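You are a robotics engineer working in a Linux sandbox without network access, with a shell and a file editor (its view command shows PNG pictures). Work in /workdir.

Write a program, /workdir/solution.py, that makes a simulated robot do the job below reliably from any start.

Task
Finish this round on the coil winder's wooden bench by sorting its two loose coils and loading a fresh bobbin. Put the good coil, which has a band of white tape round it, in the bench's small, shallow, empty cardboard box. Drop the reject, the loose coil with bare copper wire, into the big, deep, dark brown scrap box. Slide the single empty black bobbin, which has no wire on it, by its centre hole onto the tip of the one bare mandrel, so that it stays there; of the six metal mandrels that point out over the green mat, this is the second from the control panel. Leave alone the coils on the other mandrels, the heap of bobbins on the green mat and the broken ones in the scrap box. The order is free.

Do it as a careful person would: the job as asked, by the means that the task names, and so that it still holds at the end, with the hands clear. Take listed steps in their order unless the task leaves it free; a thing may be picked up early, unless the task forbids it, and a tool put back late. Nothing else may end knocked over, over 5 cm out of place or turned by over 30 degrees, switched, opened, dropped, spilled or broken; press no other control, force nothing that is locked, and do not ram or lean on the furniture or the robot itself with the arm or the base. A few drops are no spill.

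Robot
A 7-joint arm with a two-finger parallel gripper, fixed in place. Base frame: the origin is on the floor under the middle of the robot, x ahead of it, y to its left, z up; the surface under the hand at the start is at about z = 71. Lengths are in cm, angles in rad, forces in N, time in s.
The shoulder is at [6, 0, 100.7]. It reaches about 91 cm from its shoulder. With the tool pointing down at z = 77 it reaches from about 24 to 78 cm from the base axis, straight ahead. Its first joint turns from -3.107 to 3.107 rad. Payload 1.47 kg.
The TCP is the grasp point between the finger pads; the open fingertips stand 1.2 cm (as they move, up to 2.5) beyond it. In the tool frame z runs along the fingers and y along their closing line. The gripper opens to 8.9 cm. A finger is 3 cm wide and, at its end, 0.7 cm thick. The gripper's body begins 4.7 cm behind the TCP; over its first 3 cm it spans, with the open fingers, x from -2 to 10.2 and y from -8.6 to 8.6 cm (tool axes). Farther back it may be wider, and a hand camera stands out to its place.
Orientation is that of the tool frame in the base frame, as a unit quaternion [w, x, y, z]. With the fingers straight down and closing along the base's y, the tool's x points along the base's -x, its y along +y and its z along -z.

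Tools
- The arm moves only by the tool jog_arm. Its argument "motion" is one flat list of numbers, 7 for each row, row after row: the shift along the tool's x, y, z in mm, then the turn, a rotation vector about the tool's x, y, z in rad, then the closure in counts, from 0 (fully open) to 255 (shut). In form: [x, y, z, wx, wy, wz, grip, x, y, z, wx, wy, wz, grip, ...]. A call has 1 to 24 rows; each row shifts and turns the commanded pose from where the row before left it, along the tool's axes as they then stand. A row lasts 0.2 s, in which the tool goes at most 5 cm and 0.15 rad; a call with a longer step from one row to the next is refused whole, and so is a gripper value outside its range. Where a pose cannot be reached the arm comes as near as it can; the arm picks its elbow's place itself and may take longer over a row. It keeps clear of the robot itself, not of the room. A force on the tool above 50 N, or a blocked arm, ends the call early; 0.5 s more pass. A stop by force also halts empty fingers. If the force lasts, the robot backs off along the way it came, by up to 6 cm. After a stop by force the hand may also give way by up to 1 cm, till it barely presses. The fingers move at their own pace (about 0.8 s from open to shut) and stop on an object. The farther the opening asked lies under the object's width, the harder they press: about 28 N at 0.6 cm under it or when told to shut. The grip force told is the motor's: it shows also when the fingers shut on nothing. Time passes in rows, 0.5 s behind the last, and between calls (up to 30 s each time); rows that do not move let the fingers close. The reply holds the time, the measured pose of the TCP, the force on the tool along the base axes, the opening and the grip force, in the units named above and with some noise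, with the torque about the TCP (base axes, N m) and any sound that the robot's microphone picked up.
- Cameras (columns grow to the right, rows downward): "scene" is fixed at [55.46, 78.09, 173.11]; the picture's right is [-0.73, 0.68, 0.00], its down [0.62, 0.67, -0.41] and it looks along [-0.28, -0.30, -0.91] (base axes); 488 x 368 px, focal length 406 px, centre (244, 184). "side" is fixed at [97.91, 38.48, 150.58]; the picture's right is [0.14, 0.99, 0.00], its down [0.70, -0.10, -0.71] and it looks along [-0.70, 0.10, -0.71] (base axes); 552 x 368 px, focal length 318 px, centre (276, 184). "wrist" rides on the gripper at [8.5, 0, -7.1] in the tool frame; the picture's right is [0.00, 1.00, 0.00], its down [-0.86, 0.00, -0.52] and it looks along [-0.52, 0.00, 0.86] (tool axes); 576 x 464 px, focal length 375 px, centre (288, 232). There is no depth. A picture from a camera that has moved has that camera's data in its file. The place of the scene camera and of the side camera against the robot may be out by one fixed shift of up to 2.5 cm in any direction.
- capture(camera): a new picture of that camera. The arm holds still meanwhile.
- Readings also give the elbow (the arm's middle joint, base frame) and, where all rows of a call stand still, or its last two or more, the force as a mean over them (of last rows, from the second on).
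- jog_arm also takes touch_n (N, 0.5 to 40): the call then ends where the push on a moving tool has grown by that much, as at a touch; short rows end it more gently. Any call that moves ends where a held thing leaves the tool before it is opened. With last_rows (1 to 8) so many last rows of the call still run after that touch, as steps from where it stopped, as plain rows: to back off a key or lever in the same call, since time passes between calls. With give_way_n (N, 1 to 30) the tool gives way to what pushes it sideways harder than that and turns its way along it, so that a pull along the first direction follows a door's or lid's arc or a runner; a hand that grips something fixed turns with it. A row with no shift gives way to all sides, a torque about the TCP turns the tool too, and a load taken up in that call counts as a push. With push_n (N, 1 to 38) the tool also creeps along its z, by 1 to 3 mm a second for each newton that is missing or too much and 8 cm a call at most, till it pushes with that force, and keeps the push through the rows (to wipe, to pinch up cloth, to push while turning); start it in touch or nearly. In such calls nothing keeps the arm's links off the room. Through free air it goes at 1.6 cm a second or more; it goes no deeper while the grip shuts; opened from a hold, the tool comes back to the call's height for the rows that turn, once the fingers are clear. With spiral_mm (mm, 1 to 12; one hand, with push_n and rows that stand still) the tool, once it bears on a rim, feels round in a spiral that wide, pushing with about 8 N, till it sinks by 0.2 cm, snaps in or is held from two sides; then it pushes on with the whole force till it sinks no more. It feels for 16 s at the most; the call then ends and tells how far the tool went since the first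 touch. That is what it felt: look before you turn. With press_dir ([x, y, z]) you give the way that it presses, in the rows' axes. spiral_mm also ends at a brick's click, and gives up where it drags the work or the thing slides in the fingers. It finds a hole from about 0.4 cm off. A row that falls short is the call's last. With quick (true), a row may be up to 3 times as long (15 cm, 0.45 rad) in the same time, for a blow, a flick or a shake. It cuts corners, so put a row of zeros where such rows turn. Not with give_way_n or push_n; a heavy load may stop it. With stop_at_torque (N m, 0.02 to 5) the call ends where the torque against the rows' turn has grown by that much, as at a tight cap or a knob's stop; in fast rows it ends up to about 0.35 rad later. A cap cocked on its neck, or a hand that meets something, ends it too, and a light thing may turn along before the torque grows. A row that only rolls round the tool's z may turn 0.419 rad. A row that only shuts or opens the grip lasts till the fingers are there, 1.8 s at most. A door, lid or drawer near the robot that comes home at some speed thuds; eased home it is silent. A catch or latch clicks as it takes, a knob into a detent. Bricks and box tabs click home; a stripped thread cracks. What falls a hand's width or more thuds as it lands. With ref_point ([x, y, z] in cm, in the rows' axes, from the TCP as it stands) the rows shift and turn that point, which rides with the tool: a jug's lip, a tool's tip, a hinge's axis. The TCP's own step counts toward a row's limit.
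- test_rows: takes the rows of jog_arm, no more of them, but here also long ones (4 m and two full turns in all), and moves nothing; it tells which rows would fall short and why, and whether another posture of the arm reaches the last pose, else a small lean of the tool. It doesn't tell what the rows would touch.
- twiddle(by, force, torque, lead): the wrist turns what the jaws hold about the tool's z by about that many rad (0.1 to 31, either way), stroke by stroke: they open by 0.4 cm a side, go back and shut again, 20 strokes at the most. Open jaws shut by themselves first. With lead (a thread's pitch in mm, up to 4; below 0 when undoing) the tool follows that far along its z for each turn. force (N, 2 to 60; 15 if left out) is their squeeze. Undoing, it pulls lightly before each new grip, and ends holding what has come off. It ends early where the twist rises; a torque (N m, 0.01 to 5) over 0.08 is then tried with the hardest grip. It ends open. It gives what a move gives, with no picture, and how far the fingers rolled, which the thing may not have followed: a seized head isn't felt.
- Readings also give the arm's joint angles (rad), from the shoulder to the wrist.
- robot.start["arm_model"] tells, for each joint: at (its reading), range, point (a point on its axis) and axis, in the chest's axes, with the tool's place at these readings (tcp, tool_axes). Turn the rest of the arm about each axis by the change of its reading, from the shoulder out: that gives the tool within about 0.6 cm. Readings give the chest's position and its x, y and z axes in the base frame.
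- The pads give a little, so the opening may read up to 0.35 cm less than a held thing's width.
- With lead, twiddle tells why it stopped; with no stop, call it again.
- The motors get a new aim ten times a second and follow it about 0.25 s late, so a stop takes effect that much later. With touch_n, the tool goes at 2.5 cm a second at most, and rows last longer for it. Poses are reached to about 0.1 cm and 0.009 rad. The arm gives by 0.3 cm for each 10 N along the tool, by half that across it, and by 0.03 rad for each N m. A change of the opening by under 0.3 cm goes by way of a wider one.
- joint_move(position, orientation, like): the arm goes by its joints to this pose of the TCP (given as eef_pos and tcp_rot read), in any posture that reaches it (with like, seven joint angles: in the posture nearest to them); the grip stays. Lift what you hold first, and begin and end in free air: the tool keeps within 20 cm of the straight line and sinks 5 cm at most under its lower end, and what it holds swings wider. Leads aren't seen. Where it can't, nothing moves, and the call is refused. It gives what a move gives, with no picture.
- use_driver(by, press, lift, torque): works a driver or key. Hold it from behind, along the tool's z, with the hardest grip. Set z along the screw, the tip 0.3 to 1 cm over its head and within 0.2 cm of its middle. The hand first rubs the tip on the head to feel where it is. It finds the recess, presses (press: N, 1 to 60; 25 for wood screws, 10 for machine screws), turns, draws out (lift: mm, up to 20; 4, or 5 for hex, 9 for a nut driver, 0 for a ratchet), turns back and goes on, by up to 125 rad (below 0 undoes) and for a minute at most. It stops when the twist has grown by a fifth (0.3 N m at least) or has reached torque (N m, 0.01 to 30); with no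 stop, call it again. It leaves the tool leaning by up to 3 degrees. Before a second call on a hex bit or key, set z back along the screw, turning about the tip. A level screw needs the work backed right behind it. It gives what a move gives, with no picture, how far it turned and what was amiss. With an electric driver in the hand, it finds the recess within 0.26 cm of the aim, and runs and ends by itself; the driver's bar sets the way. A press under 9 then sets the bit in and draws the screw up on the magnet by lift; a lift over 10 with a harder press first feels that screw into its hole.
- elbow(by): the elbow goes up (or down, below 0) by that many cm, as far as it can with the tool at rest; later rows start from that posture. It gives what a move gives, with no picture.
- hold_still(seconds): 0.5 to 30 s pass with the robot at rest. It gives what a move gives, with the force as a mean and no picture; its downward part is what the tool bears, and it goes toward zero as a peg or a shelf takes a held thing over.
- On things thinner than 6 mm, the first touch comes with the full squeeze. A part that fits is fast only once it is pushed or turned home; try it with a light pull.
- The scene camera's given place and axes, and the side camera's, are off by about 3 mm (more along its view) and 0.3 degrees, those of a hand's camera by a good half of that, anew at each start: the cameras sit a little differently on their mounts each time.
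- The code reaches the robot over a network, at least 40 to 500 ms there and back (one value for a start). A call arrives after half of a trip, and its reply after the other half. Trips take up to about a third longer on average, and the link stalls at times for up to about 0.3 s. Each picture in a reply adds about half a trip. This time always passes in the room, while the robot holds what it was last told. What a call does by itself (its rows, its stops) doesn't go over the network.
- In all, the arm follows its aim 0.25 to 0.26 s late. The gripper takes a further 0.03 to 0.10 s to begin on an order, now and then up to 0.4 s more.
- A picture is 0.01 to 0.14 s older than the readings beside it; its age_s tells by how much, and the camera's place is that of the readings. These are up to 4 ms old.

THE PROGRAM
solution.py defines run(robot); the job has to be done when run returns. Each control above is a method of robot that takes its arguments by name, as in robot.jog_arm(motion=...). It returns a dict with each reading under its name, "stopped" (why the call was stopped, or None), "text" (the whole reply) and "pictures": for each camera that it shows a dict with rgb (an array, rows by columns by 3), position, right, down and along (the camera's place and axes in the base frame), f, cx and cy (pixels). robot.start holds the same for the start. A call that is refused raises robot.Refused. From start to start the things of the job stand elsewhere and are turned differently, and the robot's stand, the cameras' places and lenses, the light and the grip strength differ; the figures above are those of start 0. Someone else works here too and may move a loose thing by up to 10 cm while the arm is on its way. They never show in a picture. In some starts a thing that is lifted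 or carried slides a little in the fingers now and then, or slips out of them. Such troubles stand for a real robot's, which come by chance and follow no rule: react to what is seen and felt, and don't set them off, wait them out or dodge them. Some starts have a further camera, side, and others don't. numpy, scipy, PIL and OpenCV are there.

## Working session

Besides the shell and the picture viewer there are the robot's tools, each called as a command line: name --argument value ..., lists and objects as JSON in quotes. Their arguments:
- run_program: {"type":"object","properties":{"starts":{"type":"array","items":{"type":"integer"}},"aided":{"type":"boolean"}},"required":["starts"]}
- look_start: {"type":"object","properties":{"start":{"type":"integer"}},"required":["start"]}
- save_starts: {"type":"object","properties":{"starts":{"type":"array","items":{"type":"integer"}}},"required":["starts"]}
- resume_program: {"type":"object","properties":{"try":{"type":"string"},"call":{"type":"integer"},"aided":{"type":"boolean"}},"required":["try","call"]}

Start 0 reads:
clock: 0.0
eef_pos: [5.8, 37.58, 107.48]
tcp_rot: [0.0, 0.0, 1.0, 0.0]
wrist_force: [0.6, 0.1, 0.8]
ft_torque: [0.01, -0.01, 0.01]
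finger_gap: 8.89
grip_force: 0.0
joint angles: [1.571, -0.349, 0.005, 2.08, 0.002, 1.408, -1.566]
elbow: [5.87, -5.13, 130.11]
chest position: [-0.02, -0.02, 100.7]
chest axes: [[1.0, 0.0, 0.0], [0.0, 1.0, 0.0], [0.0, 0.0, 1.0]]
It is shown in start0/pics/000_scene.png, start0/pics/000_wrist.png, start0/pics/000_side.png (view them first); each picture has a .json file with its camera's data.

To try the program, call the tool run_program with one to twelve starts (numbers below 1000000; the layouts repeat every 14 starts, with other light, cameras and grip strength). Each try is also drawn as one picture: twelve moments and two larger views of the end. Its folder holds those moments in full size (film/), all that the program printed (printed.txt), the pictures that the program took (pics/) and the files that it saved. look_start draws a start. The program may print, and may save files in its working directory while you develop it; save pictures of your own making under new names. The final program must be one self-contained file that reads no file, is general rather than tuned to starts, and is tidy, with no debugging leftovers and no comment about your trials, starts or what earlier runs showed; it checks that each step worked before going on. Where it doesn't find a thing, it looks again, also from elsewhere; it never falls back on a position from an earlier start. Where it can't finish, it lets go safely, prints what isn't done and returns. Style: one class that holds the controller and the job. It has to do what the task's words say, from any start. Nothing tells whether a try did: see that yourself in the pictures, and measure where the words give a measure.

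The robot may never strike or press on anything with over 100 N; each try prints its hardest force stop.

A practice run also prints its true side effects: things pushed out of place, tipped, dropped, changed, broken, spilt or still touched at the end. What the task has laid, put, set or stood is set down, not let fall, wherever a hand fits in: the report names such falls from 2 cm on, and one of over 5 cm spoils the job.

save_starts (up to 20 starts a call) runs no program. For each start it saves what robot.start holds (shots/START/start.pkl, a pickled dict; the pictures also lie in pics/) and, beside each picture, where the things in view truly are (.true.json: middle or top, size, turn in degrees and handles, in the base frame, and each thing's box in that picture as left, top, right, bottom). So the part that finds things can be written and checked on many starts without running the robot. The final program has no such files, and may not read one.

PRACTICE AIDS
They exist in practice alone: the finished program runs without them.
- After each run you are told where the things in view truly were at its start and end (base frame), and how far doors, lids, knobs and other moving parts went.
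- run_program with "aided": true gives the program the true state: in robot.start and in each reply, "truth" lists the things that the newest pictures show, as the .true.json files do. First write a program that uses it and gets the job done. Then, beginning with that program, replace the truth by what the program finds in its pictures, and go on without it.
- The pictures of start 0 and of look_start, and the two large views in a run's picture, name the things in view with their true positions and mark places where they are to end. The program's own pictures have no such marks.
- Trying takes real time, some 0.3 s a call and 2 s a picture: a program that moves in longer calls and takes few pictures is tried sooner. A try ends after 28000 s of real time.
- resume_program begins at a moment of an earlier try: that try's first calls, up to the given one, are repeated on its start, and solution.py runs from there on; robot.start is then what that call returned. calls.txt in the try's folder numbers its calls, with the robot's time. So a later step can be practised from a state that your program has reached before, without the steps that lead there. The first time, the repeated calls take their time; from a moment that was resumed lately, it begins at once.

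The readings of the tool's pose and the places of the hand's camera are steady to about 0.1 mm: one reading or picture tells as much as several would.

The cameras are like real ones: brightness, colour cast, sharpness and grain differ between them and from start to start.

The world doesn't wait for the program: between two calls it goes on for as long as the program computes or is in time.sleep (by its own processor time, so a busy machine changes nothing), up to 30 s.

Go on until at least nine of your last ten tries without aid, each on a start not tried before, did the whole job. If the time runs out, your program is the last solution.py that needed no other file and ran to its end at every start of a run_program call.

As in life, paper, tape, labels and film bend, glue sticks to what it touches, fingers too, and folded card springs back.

```bash
cd /workdir; ls -laR . | head -50; cat start0/pics/*.json; nproc; free -g; python3 -c "import cv2, scipy, numpy; print(cv2.__version__, scipy.__version__, numpy.__version__)"
```

```text
.:
total 16
drwxr-xr-x  4 agent agent 4096 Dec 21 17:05 .
drwxr-xr-x 22 root  root  4096 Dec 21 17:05 ..
drwxr-xr-x  2 agent agent 4096 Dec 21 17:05 pics
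drwxr-xr-x  3 agent agent 4096 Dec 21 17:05 start0

./pics:
total 8
drwxr-xr-x 2 agent agent 4096 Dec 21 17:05 .
drwxr-xr-x 4 agent agent 4096 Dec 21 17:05 ..

./start0:
total 12
drwxr-xr-x 3 agent agent 4096 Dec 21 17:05 .
drwxr-xr-x 4 agent agent 4096 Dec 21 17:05 ..
drwxr-xr-x 2 agent agent 4096 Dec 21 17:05 pics

./start0/pics:
total 920
drwxr-xr-x 2 agent agent   4096 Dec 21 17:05 .
drwxr-xr-x 3 agent agent   4096 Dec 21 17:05 ..
-rw-r--r-- 1 agent agent    196 Jan  1  1970 000_scene.json
-rw-r--r-- 1 agent agent 279244 Jan  1  1970 000_scene.png
-rw-r--r-- 1 agent agent    195 Jan  1  1970 000_side.json
-rw-r--r-- 1 agent agent 326793 Jan  1  1970 000_side.png
-rw-r--r-- 1 agent agent    193 Jan  1  1970 000_wrist.json
-rw-r--r-- 1 agent agent 311224 Jan  1  1970 000_wrist.png
{"position": [55.46, 78.09, 173.11], "right": [-0.7331, 0.6801, 0.0], "down": [0.6188, 0.6671, -0.4147], "along": [-0.2821, -0.3041, -0.9099], "f": 406.4, "cx": 244.0, "cy": 184.0, "age_s": 0.055}{"position": [97.91, 38.48, 150.58], "right": [0.1434, 0.9897, 0.0], "down": [0.6981, -0.1012, -0.7088], "along": [-0.7015, 0.1017, -0.7054], "f": 318.4, "cx": 276.0, "cy": 184.0, "age_s": 0.056}{"position": [-2.65, 37.54, 114.58], "right": [-0.0014, 1.0, 0.0015], "down": [0.8557, 0.0004, 0.5174], "along": [0.5174, 0.0019, -0.8557], "f": 375.1, "cx": 288.0, "cy": 232.0, "age_s": 0.039}2
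               total        used        free      shared  buff/cache   available
Mem:               3           0           3           0           0           3
Swap:              0           0           0
4.12.0 1.16.1 2.3.5
```

View /workdir/start0/pics/000_scene.png

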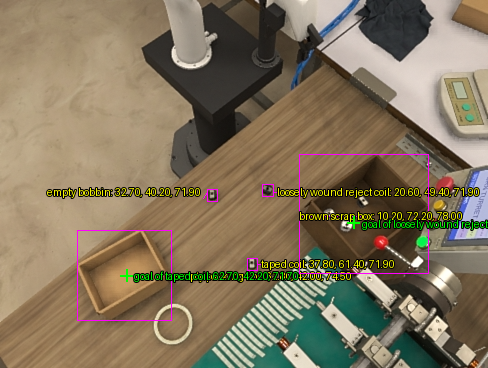

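View /workdir/start0/pics/000_wrist.png

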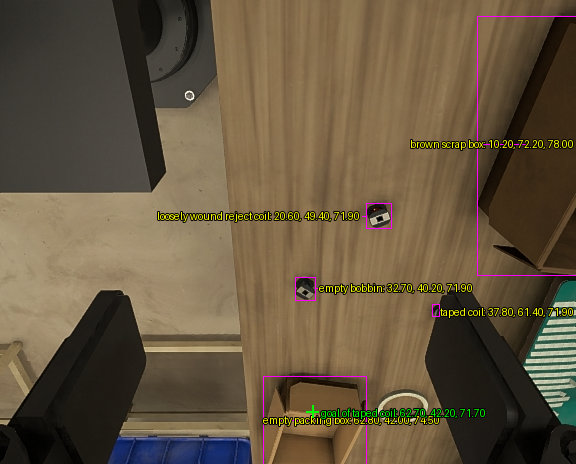

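View /workdir/start0/pics/000_side.png

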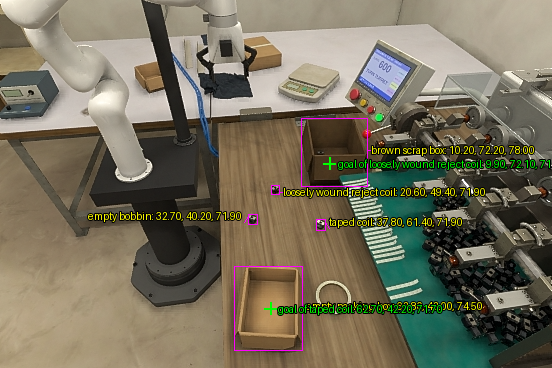

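save_starts --starts '[0,1,2,3,4,5,6,7,8,9,10,11,12,13]'

```text
shots/0: start.pkl, pics/000_scene.true.json, pics/000_wrist.true.json, pics/000_side.true.json
shots/1: start.pkl, pics/000_scene.true.json, pics/000_wrist.true.json, pics/000_side.true.json
shots/2: start.pkl, pics/000_scene.true.json, pics/000_wrist.true.json, pics/000_side.true.json
shots/3: start.pkl, pics/000_scene.true.json, pics/000_wrist.true.json, pics/000_side.true.json
shots/4: start.pkl, pics/000_scene.true.json, pics/000_wrist.true.json, pics/000_side.true.json
shots/5: start.pkl, pics/000_scene.true.json, pics/000_wrist.true.json, pics/000_side.true.json
shots/6: start.pkl, pics/000_scene.true.json, pics/000_wrist.true.json, pics/000_side.true.json
shots/7: start.pkl, pics/000_scene.true.json, pics/000_wrist.true.json, pics/000_side.true.json
shots/8: start.pkl, pics/000_scene.true.json, pics/000_wrist.true.json, pics/000_side.true.json
shots/9: start.pkl, pics/000_scene.true.json, pics/000_wrist.true.json, pics/000_side.true.json
shots/10: start.pkl, pics/000_scene.true.json, pics/000_wrist.true.json, pics/000_side.true.json
shots/11: start.pkl, pics/000_scene.true.json, pics/000_wrist.true.json, pics/000_side.true.json
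shots/12: start.pkl, pics/000_scene.true.json, pics/000_wrist.true.json, pics/000_side.true.json
shots/13: start.pkl, pics/000_scene.true.json, pics/000_wrist.true.json, pics/000_side.true.json
```

```bash
cd /workdir; ls shots/0 shots/0/pics; cat shots/0/pics/*.true.json; python3 -c "
import pickle
d=pickle.load(open('shots/0/start.pkl','rb'))
for k,v in d.items():
    if k=='pictures':
        for c,p in v.items(): print(c,{a:(b.shape if a=='rgb' else b) for a,b in p.items()})
    else: print(k,':',v)
"
```

```text
shots/0:
pics
start.pkl

shots/0/pics:
000_scene.json
000_scene.png
000_scene.true.json
000_side.json
000_side.png
000_side.true.json
000_wrist.json
000_wrist.png
000_wrist.true.json
{"time_s": 0.0, "things": [{"name": "taped coil", "centre": [37.8, 61.4, 71.9], "size": [2.6, 2.4, 1.9], "yaw": -130.0, "tilt": 0, "foot_top_z": [71.0, 72.9], "box": [247, 258, 257, 270]}, {"name": "empty packing box", "centre": [62.8, 42.0, 74.5], "size": [19.3, 16.2, 7.0], "yaw": 169.0, "tilt": 0, "foot_top_z": [71.0, 78.0], "box": [77, 230, 171, 320]}, {"name": "loosely wound reject coil", "centre": [20.6, 49.4, 71.9], "size": [2.6, 2.4, 1.9], "yaw": 113.0, "tilt": 0, "foot_top_z": [71.0, 72.9], "box": [262, 184, 273, 196]}, {"name": "brown scrap box", "centre": [10.2, 72.2, 78.0], "size": [21.1, 26.6, 14.0], "yaw": -97.0, "tilt": 0, "foot_top_z": [71.0, 85.0], "box": [299, 154, 428, 273]}, {"name": "empty bobbin", "centre": [32.7, 40.2, 71.9], "size": [2.6, 2.4, 1.9], "yaw": 53.0, "tilt": 0, "foot_top_z": [71.0, 72.9], "box": [207, 189, 217, 201]}, {"name": "second side A mandrel", "top": [37.6, 79.8, 94.1], "size": [0.8, 1.9], "yaw": 0.0}]}{"time_s": 0.0, "things": [{"name": "taped coil", "centre": [37.8, 61.4, 71.9], "size": [2.6, 2.4, 1.9], "yaw": -130.0, "tilt": 0, "foot_top_z":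 [71.0, 72.9], "box": [316, 219, 325, 230]}, {"name": "empty packing box", "centre": [62.8, 42.0, 74.5], "size": [19.3, 16.2, 7.0], "yaw": 169.0, "tilt": 0, "foot_top_z": [71.0, 78.0], "box": [234, 266, 302, 350]}, {"name": "loosely wound reject coil", "centre": [20.6, 49.4, 71.9], "size": [2.6, 2.4, 1.9], "yaw": 113.0, "tilt": 0, "foot_top_z": [71.0, 72.9], "box": [271, 185, 279, 194]}, {"name": "brown scrap box", "centre": [10.2, 72.2, 78.0], "size": [21.1, 26.6, 14.0], "yaw": -97.0, "tilt": 0, "foot_top_z": [71.0, 85.0], "box": [301, 118, 367, 186]}, {"name": "empty bobbin", "centre": [32.7, 40.2, 71.9], "size": [2.6, 2.4, 1.9], "yaw": 53.0, "tilt": 0, "foot_top_z": [71.0, 72.9], "box": [248, 214, 257, 224]}, {"name": "second side A mandrel", "top": [37.6, 79.8, 94.1], "size": [0.8, 1.9], "yaw": 0.0}]}{"time_s": 0.0, "things": [{"name": "taped coil", "centre": [37.8, 61.4, 71.9], "size": [2.6, 2.4, 1.9], "yaw": -130.0, "tilt": 0, "foot_top_z": [71.0, 72.9], "box": [432, 304, 439, 316]}, {"name": "empty packing box", "centre": [62.8, 42.0, 74.5], "size": [19.3, 16.2, 7.0], "yaw": 169.0, "tilt": 0, "foot_top_z": [71.0, 78.0], "box": [263, 376, 366, 464]}, {"name": "loosely wound reject coil", "centre": [20.6, 49.4, 71.9], "size": [2.6, 2.4, 1.9], "yaw": 113.0, "tilt": 0, "foot_top_z": [71.0, 72.9], "box": [366, 203, 391, 228]}, {"name": "brown scrap box", "centre": [10.2, 72.2, 78.0], "size": [21.1, 26.6, 14.0], "yaw": -97.0, "tilt": 0, "foot_top_z": [71.0, 85.0], "box": [477, 16, 576, 275]}, {"name": "empty bobbin", "centre": [32.7, 40.2, 71.9], "size": [2.6, 2.4, 1.9], "yaw": 53.0, "tilt": 0, "foot_top_z": [71.0, 72.9], "box": [295, 277, 315, 300]}, {"name": "second side A mandrel", "top": [37.6, 79.8, 94.1], "size": [0.8, 1.9], "yaw": 0.0}]}stopped : None
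text : clock: 0.0
eef_pos: [5.8, 37.58, 107.48]
tcp_rot: [0.0, 0.0, 1.0, 0.0]
wrist_force: [0.6, 0.1, 0.8]
ft_torque: [0.01, -0.01, 0.01]
finger_gap: 8.89
grip_force: 0.0
joint angles: [1.571, -0.349, 0.005, 2.08, 0.002, 1.408, -1.566]
elbow: [5.87, -5.13, 130.11]
chest position: [-0.02, -0.02, 100.7]
chest axes: [[1.0, 0.0, 0.0], [0.0, 1.0, 0.0], [0.0, 0.0, 1.0]]
clock : 0.0
eef_pos : [5.8, 37.58, 107.48]
tcp_rot : [0.0, 0.0, 1.0, 0.0]
wrist_force : [0.6, 0.1, 0.8]
ft_torque : [0.01, -0.01, 0.01]
finger_gap : 8.89
grip_force : 0.0
joint angles : [1.571, -0.349, 0.005, 2.08, 0.002, 1.408, -1.566]
elbow : [5.87, -5.13, 130.11]
chest position : [-0.02, -0.02, 100.7]
chest axes : [[1.0, 0.0, 0.0], [0.0, 1.0, 0.0], [0.0, 0.0, 1.0]]
scene {'position': array([ 55.46,  78.09, 173.11]), 'right': array([-0.7331,  0.6801,  0.    ]), 'down': array([ 0.6188,  0.6671, -0.4147]), 'along': array([-0.2821, -0.3041, -0.9099]), 'f': 406.4, 'cx': 244.0, 'cy': 184.0, 'age_s': 0.055, 'rgb': (368, 488, 3)}
wrist {'position': array([ -2.65,  37.54, 114.58]), 'right': array([-0.0014,  1.    ,  0.0015]), 'down': array([8.557e-01, 4.000e-04, 5.174e-01]), 'along': array([ 0.5174,  0.0019, -0.8557]), 'f': 375.1, 'cx': 288.0, 'cy': 232.0, 'age_s': 0.039, 'rgb': (464, 576, 3)}
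side {'position': array([ 97.91,  38.48, 150.58]), 'right': array([0.1434, 0.9897, 0.    ]), 'down': array([ 0.6981, -0.1012, -0.7088]), 'along': array([-0.7015,  0.1017, -0.7054]), 'f': 318.4, 'cx': 276.0, 'cy': 184.0, 'age_s': 0.056, 'rgb': (368, 552, 3)}
arm_model : {'at': [1.57115, -0.34889, 0.00471, 2.08131, 0.00105, 1.40918, -1.56573], 'range': [[-3.05433, 3.05433], [-2.02458, 2.05949], [-3.05433, 3.05433], [-0.05236, 3.15905], [-3.05433, 3.05433], [-1.65806, 3.10669], [-3.05433, 3.05433]], 'point': [[6.0, 0.0, 0.0], [6.0, 0.0, 0.0], [6.0, -10.02, 27.53], [5.98, -5.08, 29.33], [5.81, 29.97, 31.47], [5.81, 29.97, 31.47], [5.78, 37.57, 21.77]], 'axis': [[0.0, 0.0, 1.0], [-1.0, -0.0004, 0.0], [0.0001, -0.3419, 0.9397], [-1.0, -0.0047, -0.0016], [-0.0044, 0.987, -0.1608], [-1.0, -0.0046, -0.0006], [0.0006, 0.0002, -1.0]], 'slides': [False, False, False, False, False, False, False], 'tcp': [5.79, 37.57, 6.79], 'tool_axes': [[-1.0, 0.0005, -0.0006], [0.0005, 1.0, 0.0002], [0.0006, 0.0002, -1.0]]}
```

```bash
cd /workdir; cat > summ.py <<'E'
import pickle,json,sys,glob
for s in sys.argv[1:]:
    d=pickle.load(open(f'shots/{s}/start.pkl','rb'))
    print('==',s,d['eef_pos'],d['tcp_rot'],d['chest position'],d['joint angles'],{c:(p['position'].tolist(),p['f']) for c,p in d['pictures'].items()})
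    T={}
    for f in glob.glob(f'shots/{s}/pics/*.true.json'):
        for t in json.load(open(f))['things']: T[t['name']]=t
    for n in sorted(T):
        t=T[n]; print('   ',n,t.get('centre',t.get('top')),t['size'],t['yaw'],t.get('tilt'),t.get('foot_top_z'))
E
python3 summ.py 0 1 2 3 4 5 6 7 8 9 10 11 12 13
python3 -c "
import pickle,cv2,numpy as np
for cam in ['scene','side','wrist']:
    ims=[pickle.load(open(f'shots/{s}/start.pkl','rb'))['pictures'][cam]['rgb'] for s in range(14)]
    ims+= [ims[0]*0]*2
    M=np.vstack([np.hstack(ims[i*4:i*4+4]) for i in range(4)])
    cv2.imwrite(f'pics/m_{cam}.png',M[...,::-1])
"
```

```text
== 0 [5.8, 37.58, 107.48] [0.0, 0.0, 1.0, 0.0] [-0.02, -0.02, 100.7] [1.571, -0.349, 0.005, 2.08, 0.002, 1.408, -1.566] {'scene': ([55.46, 78.09, 173.11], 406.4), 'wrist': ([-2.65, 37.54, 114.58], 375.1), 'side': ([97.91, 38.48, 150.58], 318.4)}
    brown scrap box [10.2, 72.2, 78.0] [21.1, 26.6, 14.0] -97.0 0 [71.0, 85.0]
    empty bobbin [32.7, 40.2, 71.9] [2.6, 2.4, 1.9] 53.0 0 [71.0, 72.9]
    empty packing box [62.8, 42.0, 74.5] [19.3, 16.2, 7.0] 169.0 0 [71.0, 78.0]
    loosely wound reject coil [20.6, 49.4, 71.9] [2.6, 2.4, 1.9] 113.0 0 [71.0, 72.9]
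    second side A mandrel [37.6, 79.8, 94.1] [0.8, 1.9] 0.0 None None
    taped coil [37.8, 61.4, 71.9] [2.6, 2.4, 1.9] -130.0 0 [71.0, 72.9]
== 1 [14.86, 44.94, 107.9] [0.0, 0.0, 1.0, 0.0] [0.0, 0.02, 100.7] [1.367, -0.072, 0.009, 1.799, 0.0, 1.414, -1.766] {'scene': ([34.64, 74.77, 177.3], 391.1), 'wrist': ([6.29, 44.96, 115.03], 375.1), 'side': ([90.87, 90.08, 138.06], 380.4)}
    broken bobbin [10.1, 58.8, 72.3] [2.6, 2.4, 1.9] 66.0 0 [71.4, 73.3]
    brown scrap box [3.8, 57.6, 78.0] [21.1, 26.6, 14.0] 70.0 0 [71.0, 85.0]Traceback (most recent call last):
  File "/workdir/summ.py", line 9, in <module>
    t=T[n]; print('   ',n,t.get('centre',t.get('top')),t['size'],t['yaw'],t.get('tilt'),t.get('foot_top_z'))
                                                       ~^^^^^^^^
KeyError: 'size'
```

```bash
cd /workdir; sed -i "s/t\['size'\],t\['yaw'\]/t.get('size'),t.get('yaw')/" summ.py; python3 summ.py 0 1 2 3 4 5 6 7 8 9 10 11 12 13; cat shots/1/pics/000_scene.true.json
```

```text
== 0 [5.8, 37.58, 107.48] [0.0, 0.0, 1.0, 0.0] [-0.02, -0.02, 100.7] [1.571, -0.349, 0.005, 2.08, 0.002, 1.408, -1.566] {'scene': ([55.46, 78.09, 173.11], 406.4), 'wrist': ([-2.65, 37.54, 114.58], 375.1), 'side': ([97.91, 38.48, 150.58], 318.4)}
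    brown scrap box [10.2, 72.2, 78.0] [21.1, 26.6, 14.0] -97.0 0 [71.0, 85.0]
    empty bobbin [32.7, 40.2, 71.9] [2.6, 2.4, 1.9] 53.0 0 [71.0, 72.9]
    empty packing box [62.8, 42.0, 74.5] [19.3, 16.2, 7.0] 169.0 0 [71.0, 78.0]
    loosely wound reject coil [20.6, 49.4, 71.9] [2.6, 2.4, 1.9] 113.0 0 [71.0, 72.9]
    second side A mandrel [37.6, 79.8, 94.1] [0.8, 1.9] 0.0 None None
    taped coil [37.8, 61.4, 71.9] [2.6, 2.4, 1.9] -130.0 0 [71.0, 72.9]
== 1 [14.86, 44.94, 107.9] [0.0, 0.0, 1.0, 0.0] [0.0, 0.02, 100.7] [1.367, -0.072, 0.009, 1.799, 0.0, 1.414, -1.766] {'scene': ([34.64, 74.77, 177.3], 391.1), 'wrist': ([6.29, 44.96, 115.03], 375.1), 'side': ([90.87, 90.08, 138.06], 380.4)}
    broken bobbin [10.1, 58.8, 72.3] [2.6, 2.4, 1.9] 66.0 0 [71.4, 73.3]
    brown scrap box [3.8, 57.6, 78.0] [21.1, 26.6, 14.0] 70.0 0 [71.0, 85.0]
    emergency stop knob [-0.5, 76.0, 94.6] None None None None
    empty bobbin [34.8, 27.7, 71.9] [2.6, 2.4, 1.9] -7.0 0 [71.0, 72.9]
    empty packing box [60.3, 36.4, 74.5] [19.3, 16.2, 7.0] -128.0 0 [71.0, 78.0]
    green start button [12.5, 80.4, 93.1] None None None None
    loosely wound reject coil [30.2, 43.3, 71.9] [2.6, 2.4, 1.9] 140.0 0 [71.0, 72.9]
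    red stop button [7.9, 79.1, 93.3] None None None None
    second side A mandrel [37.6, 74.8, 94.1] [0.8, 1.9] 0.0 None None
    tape strip [30.1, 65.9, 80.0] [0.8, 1.2, 0.0] 4.0 0 [80.0, 80.0]
    tape strip length [28.6, 66.9, 80.0] None None None None
    taped coil [41.1, 49.0, 71.9] [2.6, 2.4, 1.9] -30.0 0 [71.0, 72.9]
    turret clamp lever [18.0, 77.2, 91.4] None None None None
    wound coil [27.6, 74.8, 93.7] [2.6, 2.4, 1.9] 0.0 90 [92.5, 94.9]
    yellow reset button [3.7, 78.0, 93.5] None None None None
== 2 [11.23, -36.11, 115.31] [0.0, 0.0, 1.0, 0.0] [0.01, -0.0, 100.71] [-1.419, -0.34, -0.007, 1.847, -0.002, 1.635, 1.717] {'scene': ([17.9, -40.73, 183.68], 411.9), 'wrist': ([2.64, -36.09, 122.42], 375.1), 'side': ([91.07, -16.15, 168.78], 381.9)}
    brown scrap box [60.2, -8.1, 78.0] [21.1, 26.6, 14.0] -177.0 0 [71.0, 85.0]
    empty bobbin [41.9, -32.0, 71.9] [2.6, 2.4, 1.9] 168.0 0 [71.0, 72.9]
    empty packing box [39.6, -70.9, 74.5] [19.3, 16.2, 7.0] 130.0 0 [71.0, 78.0]
    loosely wound reject coil [44.4, -21.3, 71.9] [2.6, 2.4, 1.9] 133.0 0 [71.0, 72.9]
    second side A mandrel [69.8, -37.6, 94.1] [0.8, 1.9] -90.0 None None
    taped coil [51.0, -42.1, 71.9] [2.6, 2.4, 1.9] 136.0 0 [71.0, 72.9]
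== 3 [35.86, 26.21, 110.46] [0.0, 0.0, 1.0, 0.0] [-0.01, 0.01, 100.71] [0.726, -0.265, -0.005, 1.923, -0.002, 1.485, -2.419] {'scene': ([27.5, 65.08, 184.09], 376.7), 'wrist': ([27.43, 26.21, 117.58], 375.1), 'side': ([98.6, 75.74, 147.85], 359.1)}
    brown scrap box [1.8, 74.0, 78.0] [21.1, 26.6, 14.0] -32.0 0 [71.0, 85.0]
    empty bobbin [35.4, 36.8, 71.9] [2.6, 2.4, 1.9] -101.0 0 [71.0, 72.9]
    empty packing box [63.3, 37.9, 74.5] [19.3, 16.2, 7.0] -1.0 0 [71.0, 78.0]
    loosely wound reject coil [28.1, 55.8, 71.9] [2.6, 2.4, 1.9] -111.0 0 [71.0, 72.9]
    second side A mandrel [37.6, 79.8, 94.1] [0.8, 1.9] 0.0 None None
    taped coil [40.9, 58.8, 71.9] [2.6, 2.4, 1.9] 2.0 0 [71.0, 72.9]
== 4 [20.58, 46.28, 108.06] [0.0, 0.0, 1.0, 0.0] [0.01, -0.01, 100.7] [1.262, 0.024, 0.003, 1.688, 0.0, 1.429, -1.876] {'scene': ([48.85, 53.95, 180.8], 321.5), 'wrist': ([12.05, 46.27, 115.16], 375.1), 'side': ([105.28, 2.31, 182.64], 471.9)}
    brown scrap box [5.7, 65.1, 78.0] [21.1, 26.6, 14.0] 18.0 0 [71.0, 85.0]
    empty bobbin [31.9, 36.2, 71.9] [2.6, 2.4, 1.9] 51.0 0 [71.0, 72.9]
    empty packing box [64.1, 40.0, 74.5] [19.3, 16.2, 7.0] -105.0 0 [71.0, 78.0]
    loosely wound reject coil [20.8, 44.9, 71.9] [2.6, 2.4, 1.9] -80.0 0 [71.0, 72.9]
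    second side A mandrel [32.6, 79.8, 94.1] [0.8, 1.9] 0.0 None None
    tape strip [30.9, 70.9, 80.0] [0.8, 1.3, 0.0] 4.0 0 [80.0, 80.0]
    tape strip length [26.5, 72.2, 80.0] None None None None
    taped coil [37.2, 49.7, 71.9] [2.6, 2.4, 1.9] -76.0 0 [71.0, 72.9]
    wound coil [22.6, 79.8, 93.7] [2.6, 2.4, 1.9] 0.0 90 [92.5, 94.9]
== 5 [-7.84, 47.05, 110.69] [0.0, 0.0, 1.0, 0.001] [-0.01, -0.01, 100.71] [1.852, 0.052, 0.005, 1.58, -0.002, 1.51, -1.283] {'scene': ([42.87, 76.37, 181.15], 435.4), 'wrist': ([-16.34, 46.96, 117.82], 375.1), 'side': ([97.65, 34.96, 156.66], 314.7)}
    brown scrap box [4.8, 68.7, 78.0] [21.1, 26.6, 14.0] 87.0 0 [71.0, 85.0]
    emergency stop knob [-0.5, 81.0, 94.6] None None None None
    empty bobbin [36.5, 48.6, 71.9] [2.6, 2.4, 1.9] 72.0 0 [71.0, 72.9]
    empty packing box [65.9, 45.7, 74.5] [19.3, 16.2, 7.0] -140.0 0 [71.0, 78.0]
    loosely wound reject coil [18.7, 52.9, 71.9] [2.6, 2.4, 1.9] -51.0 0 [71.0, 72.9]
    red stop button [7.9, 84.1, 93.3] None None None None
    second side A mandrel [37.6, 79.8, 94.1] [0.8, 1.9] 0.0 None None
    taped coil [41.8, 65.0, 71.9] [2.6, 2.4, 1.9] -174.0 0 [71.0, 72.9]
    yellow reset button [3.7, 83.0, 93.5] None None None None
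== 6 [22.09, 28.26, 107.75] [0.0, 0.0, 1.0, 0.0] [-0.0, 0.0, 100.7] [1.042, -0.52, 0.009, 2.208, 0.003, 1.454, -2.093] {'scene': ([60.59, 51.92, 169.31], 328.8), 'wrist': ([13.65, 28.25, 114.87], 375.1), 'side': ([19.35, 97.21, 154.3], 368.0)}
    brown scrap box [9.8, 62.3, 78.0] [21.1, 26.6, 14.0] -17.0 0 [71.0, 85.0]
    empty bobbin [36.2, 28.0, 71.9] [2.6, 2.4, 1.9] -56.0 0 [71.0, 72.9]
    empty packing box [51.4, 34.0, 74.5] [19.3, 16.2, 7.0] -24.0 0 [71.0, 78.0]
    loosely wound reject coil [33.4, 45.2, 71.9] [2.6, 2.4, 1.9] -120.0 0 [71.0, 72.9]
    second side A mandrel [37.6, 74.8, 94.1] [0.8, 1.9] 0.0 None None
    taped coil [40.6, 48.2, 71.9] [2.6, 2.4, 1.9] -158.0 0 [71.0, 72.9]
== 7 [-11.46, 45.55, 112.43] [0.0, 0.0, 1.0, 0.0] [-0.01, 0.01, 100.69] [1.911, 0.056, 0.028, 1.524, -0.002, 1.562, -1.204] {'scene': ([24.92, 75.21, 175.31], 398.6), 'wrist': ([-20.02, 45.49, 119.57], 375.1), 'side': ([77.56, 29.48, 159.15], 335.2)}
    brown scrap box [7.2, 66.7, 78.0] [21.1, 26.6, 14.0] -1.0 0 [71.0, 85.0]
    emergency stop knob [-0.5, 76.0, 94.6] None None None None
    empty bobbin [36.3, 52.1, 71.9] [2.6, 2.4, 1.9] 168.0 0 [71.0, 72.9]
    empty packing box [53.6, 40.0, 74.5] [19.3, 16.2, 7.0] 108.0 0 [71.0, 78.0]
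    loosely wound reject coil [22.1, 56.1, 71.9] [2.6, 2.4, 1.9] -170.0 0 [71.0, 72.9]
    red stop button [7.9, 79.1, 93.3] None None None None
    second side A mandrel [37.6, 74.8, 94.1] [0.8, 1.9] 0.0 None None
    taped coil [42.6, 57.8, 71.9] [2.6, 2.4, 1.9] 20.0 0 [71.0, 72.9]
    yellow reset button [3.7, 78.0, 93.5] None None None None
== 8 [39.16, -0.67, 110.79] [0.0, 0.0, 1.0, 0.0] [-0.01, 0.01, 100.69] [1.41, -0.956, -0.787, 2.033, -0.641, 1.833, -2.447] {'scene': ([66.68, -60.99, 180.14], 436.6), 'wrist': ([30.57, -0.62, 117.89], 375.1), 'side': ([71.56, -141.45, 161.11], 480.5)}
    broken bobbin [56.5, -10.9, 72.3] [2.6, 2.4, 1.9] 0.0 0 [71.4, 73.3]
    brown scrap box [50.9, -6.2, 78.0] [21.1, 26.6, 14.0] -76.0 0 [71.0, 85.0]
    emergency stop knob [71.0, 5.5, 94.6] None None None None
    empty bobbin [26.9, -31.2, 71.9] [2.6, 2.4, 1.9] 131.0 0 [71.0, 72.9]
    empty packing box [28.8, -73.1, 74.5] [19.3, 16.2, 7.0] 15.0 0 [71.0, 78.0]
    green start button [75.4, -7.5, 93.1] None None None None
    loosely wound reject coil [30.2, -14.8, 71.9] [2.6, 2.4, 1.9] -170.0 0 [71.0, 72.9]
    red stop button [74.1, -2.9, 93.3] None None None None
    second side A mandrel [69.8, -32.6, 94.1] [0.8, 1.9] -90.0 None None
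    tape strip [60.7, -23.7, 80.0] [0.8, 1.2, 0.0] -86.0 0 [80.0, 80.0]
    taped coil [42.2, -37.4, 71.9] [2.6, 2.4, 1.9] 56.0 0 [71.0, 72.9]
    turret clamp lever [72.2, -13.0, 91.4] None None None None
    wound coil [69.8, -22.6, 93.7] [2.6, 2.4, 1.9] -90.0 90 [92.5, 94.9]
    yellow reset button [73.0, 1.3, 93.5] None None None None
== 9 [41.15, 3.36, 111.33] [0.0, 0.0, 1.0, 0.0] [0.0, -0.01, 100.7] [1.398, -0.77, -0.815, 1.981, -0.538, 1.723, -2.484] {'scene': ([44.92, -22.71, 179.67], 342.5), 'wrist': ([32.65, 3.28, 118.44], 375.1), 'side': ([11.23, -69.94, 164.1], 333.2)}
    broken bobbin [55.2, -9.7, 72.3] [2.6, 2.4, 1.9] -99.0 0 [71.4, 73.3]
    brown scrap box [61.0, -7.0, 78.0] [21.1, 26.6, 14.0] -95.0 0 [71.0, 85.0]
    emergency stop knob [71.0, 0.4, 94.6] None None None None
    empty bobbin [31.8, -35.0, 71.9] [2.6, 2.4, 1.9] -136.0 0 [71.0, 72.9]
    empty packing box [29.1, -57.0, 74.5] [19.3, 16.2, 7.0] 56.0 0 [71.0, 78.0]
    green start button [75.4, -12.5, 93.1] None None None None
    loosely wound reject coil [36.4, -21.1, 71.9] [2.6, 2.4, 1.9] -132.0 0 [71.0, 72.9]
    red stop button [74.1, -8.0, 93.3] None None None None
    second side A mandrel [69.8, -37.6, 94.1] [0.8, 1.9] -90.0 None None
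    taped coil [45.9, -41.8, 71.9] [2.6, 2.4, 1.9] 136.0 0 [71.0, 72.9]
    turret clamp lever [72.2, -18.0, 91.4] None None None None
    yellow reset button [73.0, -3.7, 93.5] None None None None
== 10 [22.19, 41.98, 107.94] [0.0, 0.0, 1.0, 0.0] [-0.0, -0.01, 100.7] [1.185, -0.098, 0.016, 1.827, 0.002, 1.412, -1.941] {'scene': ([34.1, 51.02, 178.74], 342.3), 'wrist': ([13.67, 41.93, 115.07], 375.1), 'side': ([79.92, -5.26, 148.38], 366.6)}
    brown scrap box [34.8, 68.9, 78.0] [21.1, 26.6, 14.0] 39.0 0 [71.0, 85.0]
    empty bobbin [30.7, 31.3, 71.9] [2.6, 2.4, 1.9] -91.0 0 [71.0, 72.9]
    empty packing box [41.8, 18.0, 74.5] [19.3, 16.2, 7.0] 123.0 0 [71.0, 78.0]
    loosely wound reject coil [35.6, 39.7, 71.9] [2.6, 2.4, 1.9] 54.0 0 [71.0, 72.9]
    second side A mandrel [58.2, 54.6, 94.1] [0.8, 1.9] -45.0 None None
    tape strip [49.6, 50.5, 80.0] [0.8, 1.2, 0.0] -41.0 0 [80.0, 80.0]
    tape strip length [48.5, 53.6, 80.0] None None None None
    taped coil [52.7, 43.6, 71.9] [2.6, 2.4, 1.9] 130.0 0 [71.0, 72.9]
    wound coil [51.2, 61.7, 93.7] [2.6, 2.4, 1.9] -45.0 90 [92.5, 94.9]
== 11 [48.3, -11.05, 107.96] [0.0, 0.0, 1.0, 0.0] [-0.01, -0.0, 100.7] [-0.962, -0.18, 0.639, 1.871, 0.108, 1.417, 2.794] {'scene': ([52.02, -13.73, 176.18], 366.7), 'wrist': ([39.79, -10.98, 115.09], 375.1), 'side': ([57.81, -113.77, 180.92], 458.6)}
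    brown scrap box [60.0, -9.8, 78.0] [21.1, 26.6, 14.0] -2.0 0 [71.0, 85.0]
    emergency stop knob [71.0, 0.4, 94.6] None None None None
    empty bobbin [27.6, -36.2, 71.9] [2.6, 2.4, 1.9] 106.0 0 [71.0, 72.9]
    empty packing box [29.0, -58.6, 74.5] [19.3, 16.2, 7.0] -114.0 0 [71.0, 78.0]
    green start button [75.4, -12.5, 93.1] None None None None
    loosely wound reject coil [43.9, -24.0, 71.9] [2.6, 2.4, 1.9] -87.0 0 [71.0, 72.9]
    red stop button [74.1, -8.0, 93.3] None None None None
    second side A mandrel [69.8, -37.6, 94.1] [0.8, 1.9] -90.0 None None
    tape strip [60.9, -30.1, 80.0] [0.8, 1.2, 0.0] -86.0 0 [80.0, 80.0]
    tape strip length [63.1, -28.5, 80.0] None None None None
    taped coil [48.4, -42.1, 71.9] [2.6, 2.4, 1.9] 82.0 0 [71.0, 72.9]
    turret clamp lever [72.2, -18.0, 91.4] None None None None
    wound coil [69.8, -27.6, 93.7] [2.6, 2.4, 1.9] -90.0 90 [92.5, 94.9]
    yellow reset button [73.0, -3.7, 93.5] None None None None
== 12 [36.01, 29.06, 113.97] [0.0, 0.0, 1.0, 0.0] [0.0, -0.01, 100.69] [0.785, -0.176, -0.016, 1.735, -0.003, 1.583, -2.37] {'scene': ([17.71, 51.9, 182.52], 356.1), 'wrist': ([27.57, 29.06, 121.09], 375.1), 'side': ([108.65, 51.5, 144.05], 328.5)}
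    brown scrap box [7.1, 58.2, 78.0] [21.1, 26.6, 14.0] 67.0 0 [71.0, 85.0]
    empty bobbin [37.2, 33.9, 71.9] [2.6, 2.4, 1.9] -124.0 0 [71.0, 72.9]
    empty packing box [68.1, 33.7, 74.5] [19.3, 16.2, 7.0] 180.0 0 [71.0, 78.0]
    loosely wound reject coil [16.6, 39.9, 71.9] [2.6, 2.4, 1.9] -47.0 0 [71.0, 72.9]
    second side A mandrel [37.6, 74.8, 94.1] [0.8, 1.9] 0.0 None None
    taped coil [42.7, 45.2, 71.9] [2.6, 2.4, 1.9] -46.0 0 [71.0, 72.9]
== 13 [31.51, 33.88, 115.72] [0.0, 0.0, 1.0, 0.0] [-0.0, 0.0, 100.7] [0.902, -0.14, 0.021, 1.644, 0.003, 1.635, -2.218] {'scene': ([28.29, 51.05, 176.22], 374.5), 'wrist': ([23.04, 33.92, 122.83], 375.1), 'side': ([57.18, 97.22, 147.71], 434.5)}
    brown scrap box [6.4, 55.6, 78.0] [21.1, 26.6, 14.0] -105.0 0 [71.0, 85.0]
    empty bobbin [26.2, 32.3, 71.9] [2.6, 2.4, 1.9] 40.0 0 [71.0, 72.9]
    empty packing box [50.6, 34.0, 74.5] [19.3, 16.2, 7.0] 7.0 0 [71.0, 78.0]
    loosely wound reject coil [12.6, 35.6, 71.9] [2.6, 2.4, 1.9] 23.0 0 [71.0, 72.9]
    second side A mandrel [32.6, 74.8, 94.1] [0.8, 1.9] 0.0 None None
    taped coil [34.8, 41.3, 71.9] [2.6, 2.4, 1.9] 136.0 0 [71.0, 72.9]
{"time_s": 0.0, "things": [{"name": "taped coil", "centre": [41.1, 49.0, 71.9], "size": [2.6, 2.4, 1.9], "yaw": -30.0, "tilt": 0, "foot_top_z": [71.0, 72.9], "box": [192, 232, 203, 242]}, {"name": "empty packing box", "centre": [60.3, 36.4, 74.5], "size": [19.3, 16.2, 7.0], "yaw": -128.0, "tilt": 0, "foot_top_z": [71.0, 78.0], "box": [79, 170, 158, 249]}, {"name": "loosely wound reject coil", "centre": [30.2, 43.3, 71.9], "size": [2.6, 2.4, 1.9], "yaw": 140.0, "tilt": 0, "foot_top_z": [71.0, 72.9], "box": [225, 203, 235, 214]}, {"name": "brown scrap box", "centre": [3.8, 57.6, 78.0], "size": [21.1, 26.6, 14.0], "yaw": 70.0, "tilt": 0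, "foot_top_z": [71.0, 85.0], "box": [287, 184, 391, 271]}, {"name": "empty bobbin", "centre": [34.8, 27.7, 71.9], "size": [2.6, 2.4, 1.9], "yaw": -7.0, "tilt": 0, "foot_top_z": [71.0, 72.9], "box": [198, 159, 207, 169]}, {"name": "second side A mandrel", "top": [37.6, 74.8, 94.1], "size": [0.8, 1.9], "yaw": 0.0}, {"name": "wound coil", "centre": [27.6, 74.8, 93.7], "size": [2.6, 2.4, 1.9], "yaw": 0.0, "tilt": 90, "foot_top_z": [92.5, 94.9], "box": [269, 311, 284, 323]}, {"name": "turret clamp lever", "centre": [18.0, 77.2, 91.4], "handles": [[17.8, 74.9, 90.5]], "moves": "turns", "axis": [-1.0, 0.0, 0.0], "pivot": [18.4, 82.8, 93.8], "now": -0.0, "shut_open": [0.0, 55.0], "box": [311, 299, 331, 339]}, {"name": "emergency stop knob", "centre": [-0.5, 76.0, 94.6], "handles": [[-0.4, 75.7, 94.8]], "moves": "slides", "axis": [-0.26, 0.85, -0.45], "now": 0.0, "shut_open": [0.0, 0.7], "box": [396, 279, 415, 296]}, {"name": "tape strip", "centre": [28.7, 65.7, 80.0], "size": [0.8, 1.2, 0.0], "yaw": 4.0, "tilt": 0, "foot_top_z": [80.0, 80.0]}, {"name": "yellow reset button", "centre": [3.7, 78.0, 93.5], "handles": [[3.8, 77.6, 93.7]], "moves": "slides", "axis": [-0.26, 0.85, -0.45], "now": -0.0, "shut_open": [0.0, 0.4], "box": [383, 297, 395, 307]}, {"name": "red stop button", "centre": [7.9, 79.1, 93.3], "handles": [[8.0, 78.8, 93.4]], "moves": "slides", "axis": [-0.26, 0.85, -0.45], "now": -0.0, "shut_open": [0.0, 0.4], "box": [366, 308, 378, 318]}, {"name": "tape strip length", "centre": [28.6, 66.9, 80.0], "moves": "turns", "axis": [1.0, 0.06, 0.0], "pivot": [28.6, 66.3, 80.0], "now": -0.1, "shut_open": [0.0, 110.0]}, {"name": "tape strip", "centre": [30.1, 65.9, 80.0], "size": [0.8, 1.2, 0.0], "yaw": 4.0, "tilt": 0, "foot_top_z": [80.0, 80.0]}, {"name": "broken bobbin", "centre":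 [10.1, 58.8, 72.3], "size": [2.6, 2.4, 1.9], "yaw": 66.0, "tilt": 0, "foot_top_z": [71.4, 73.3], "box": [310, 237, 318, 248]}, {"name": "green start button", "centre": [12.5, 80.4, 93.1], "handles": [[12.6, 80.1, 93.2]], "moves": "slides", "axis": [-0.26, 0.85, -0.45], "now": -0.0, "shut_open": [0.0, 0.4], "box": [347, 320, 359, 330]}]}
```

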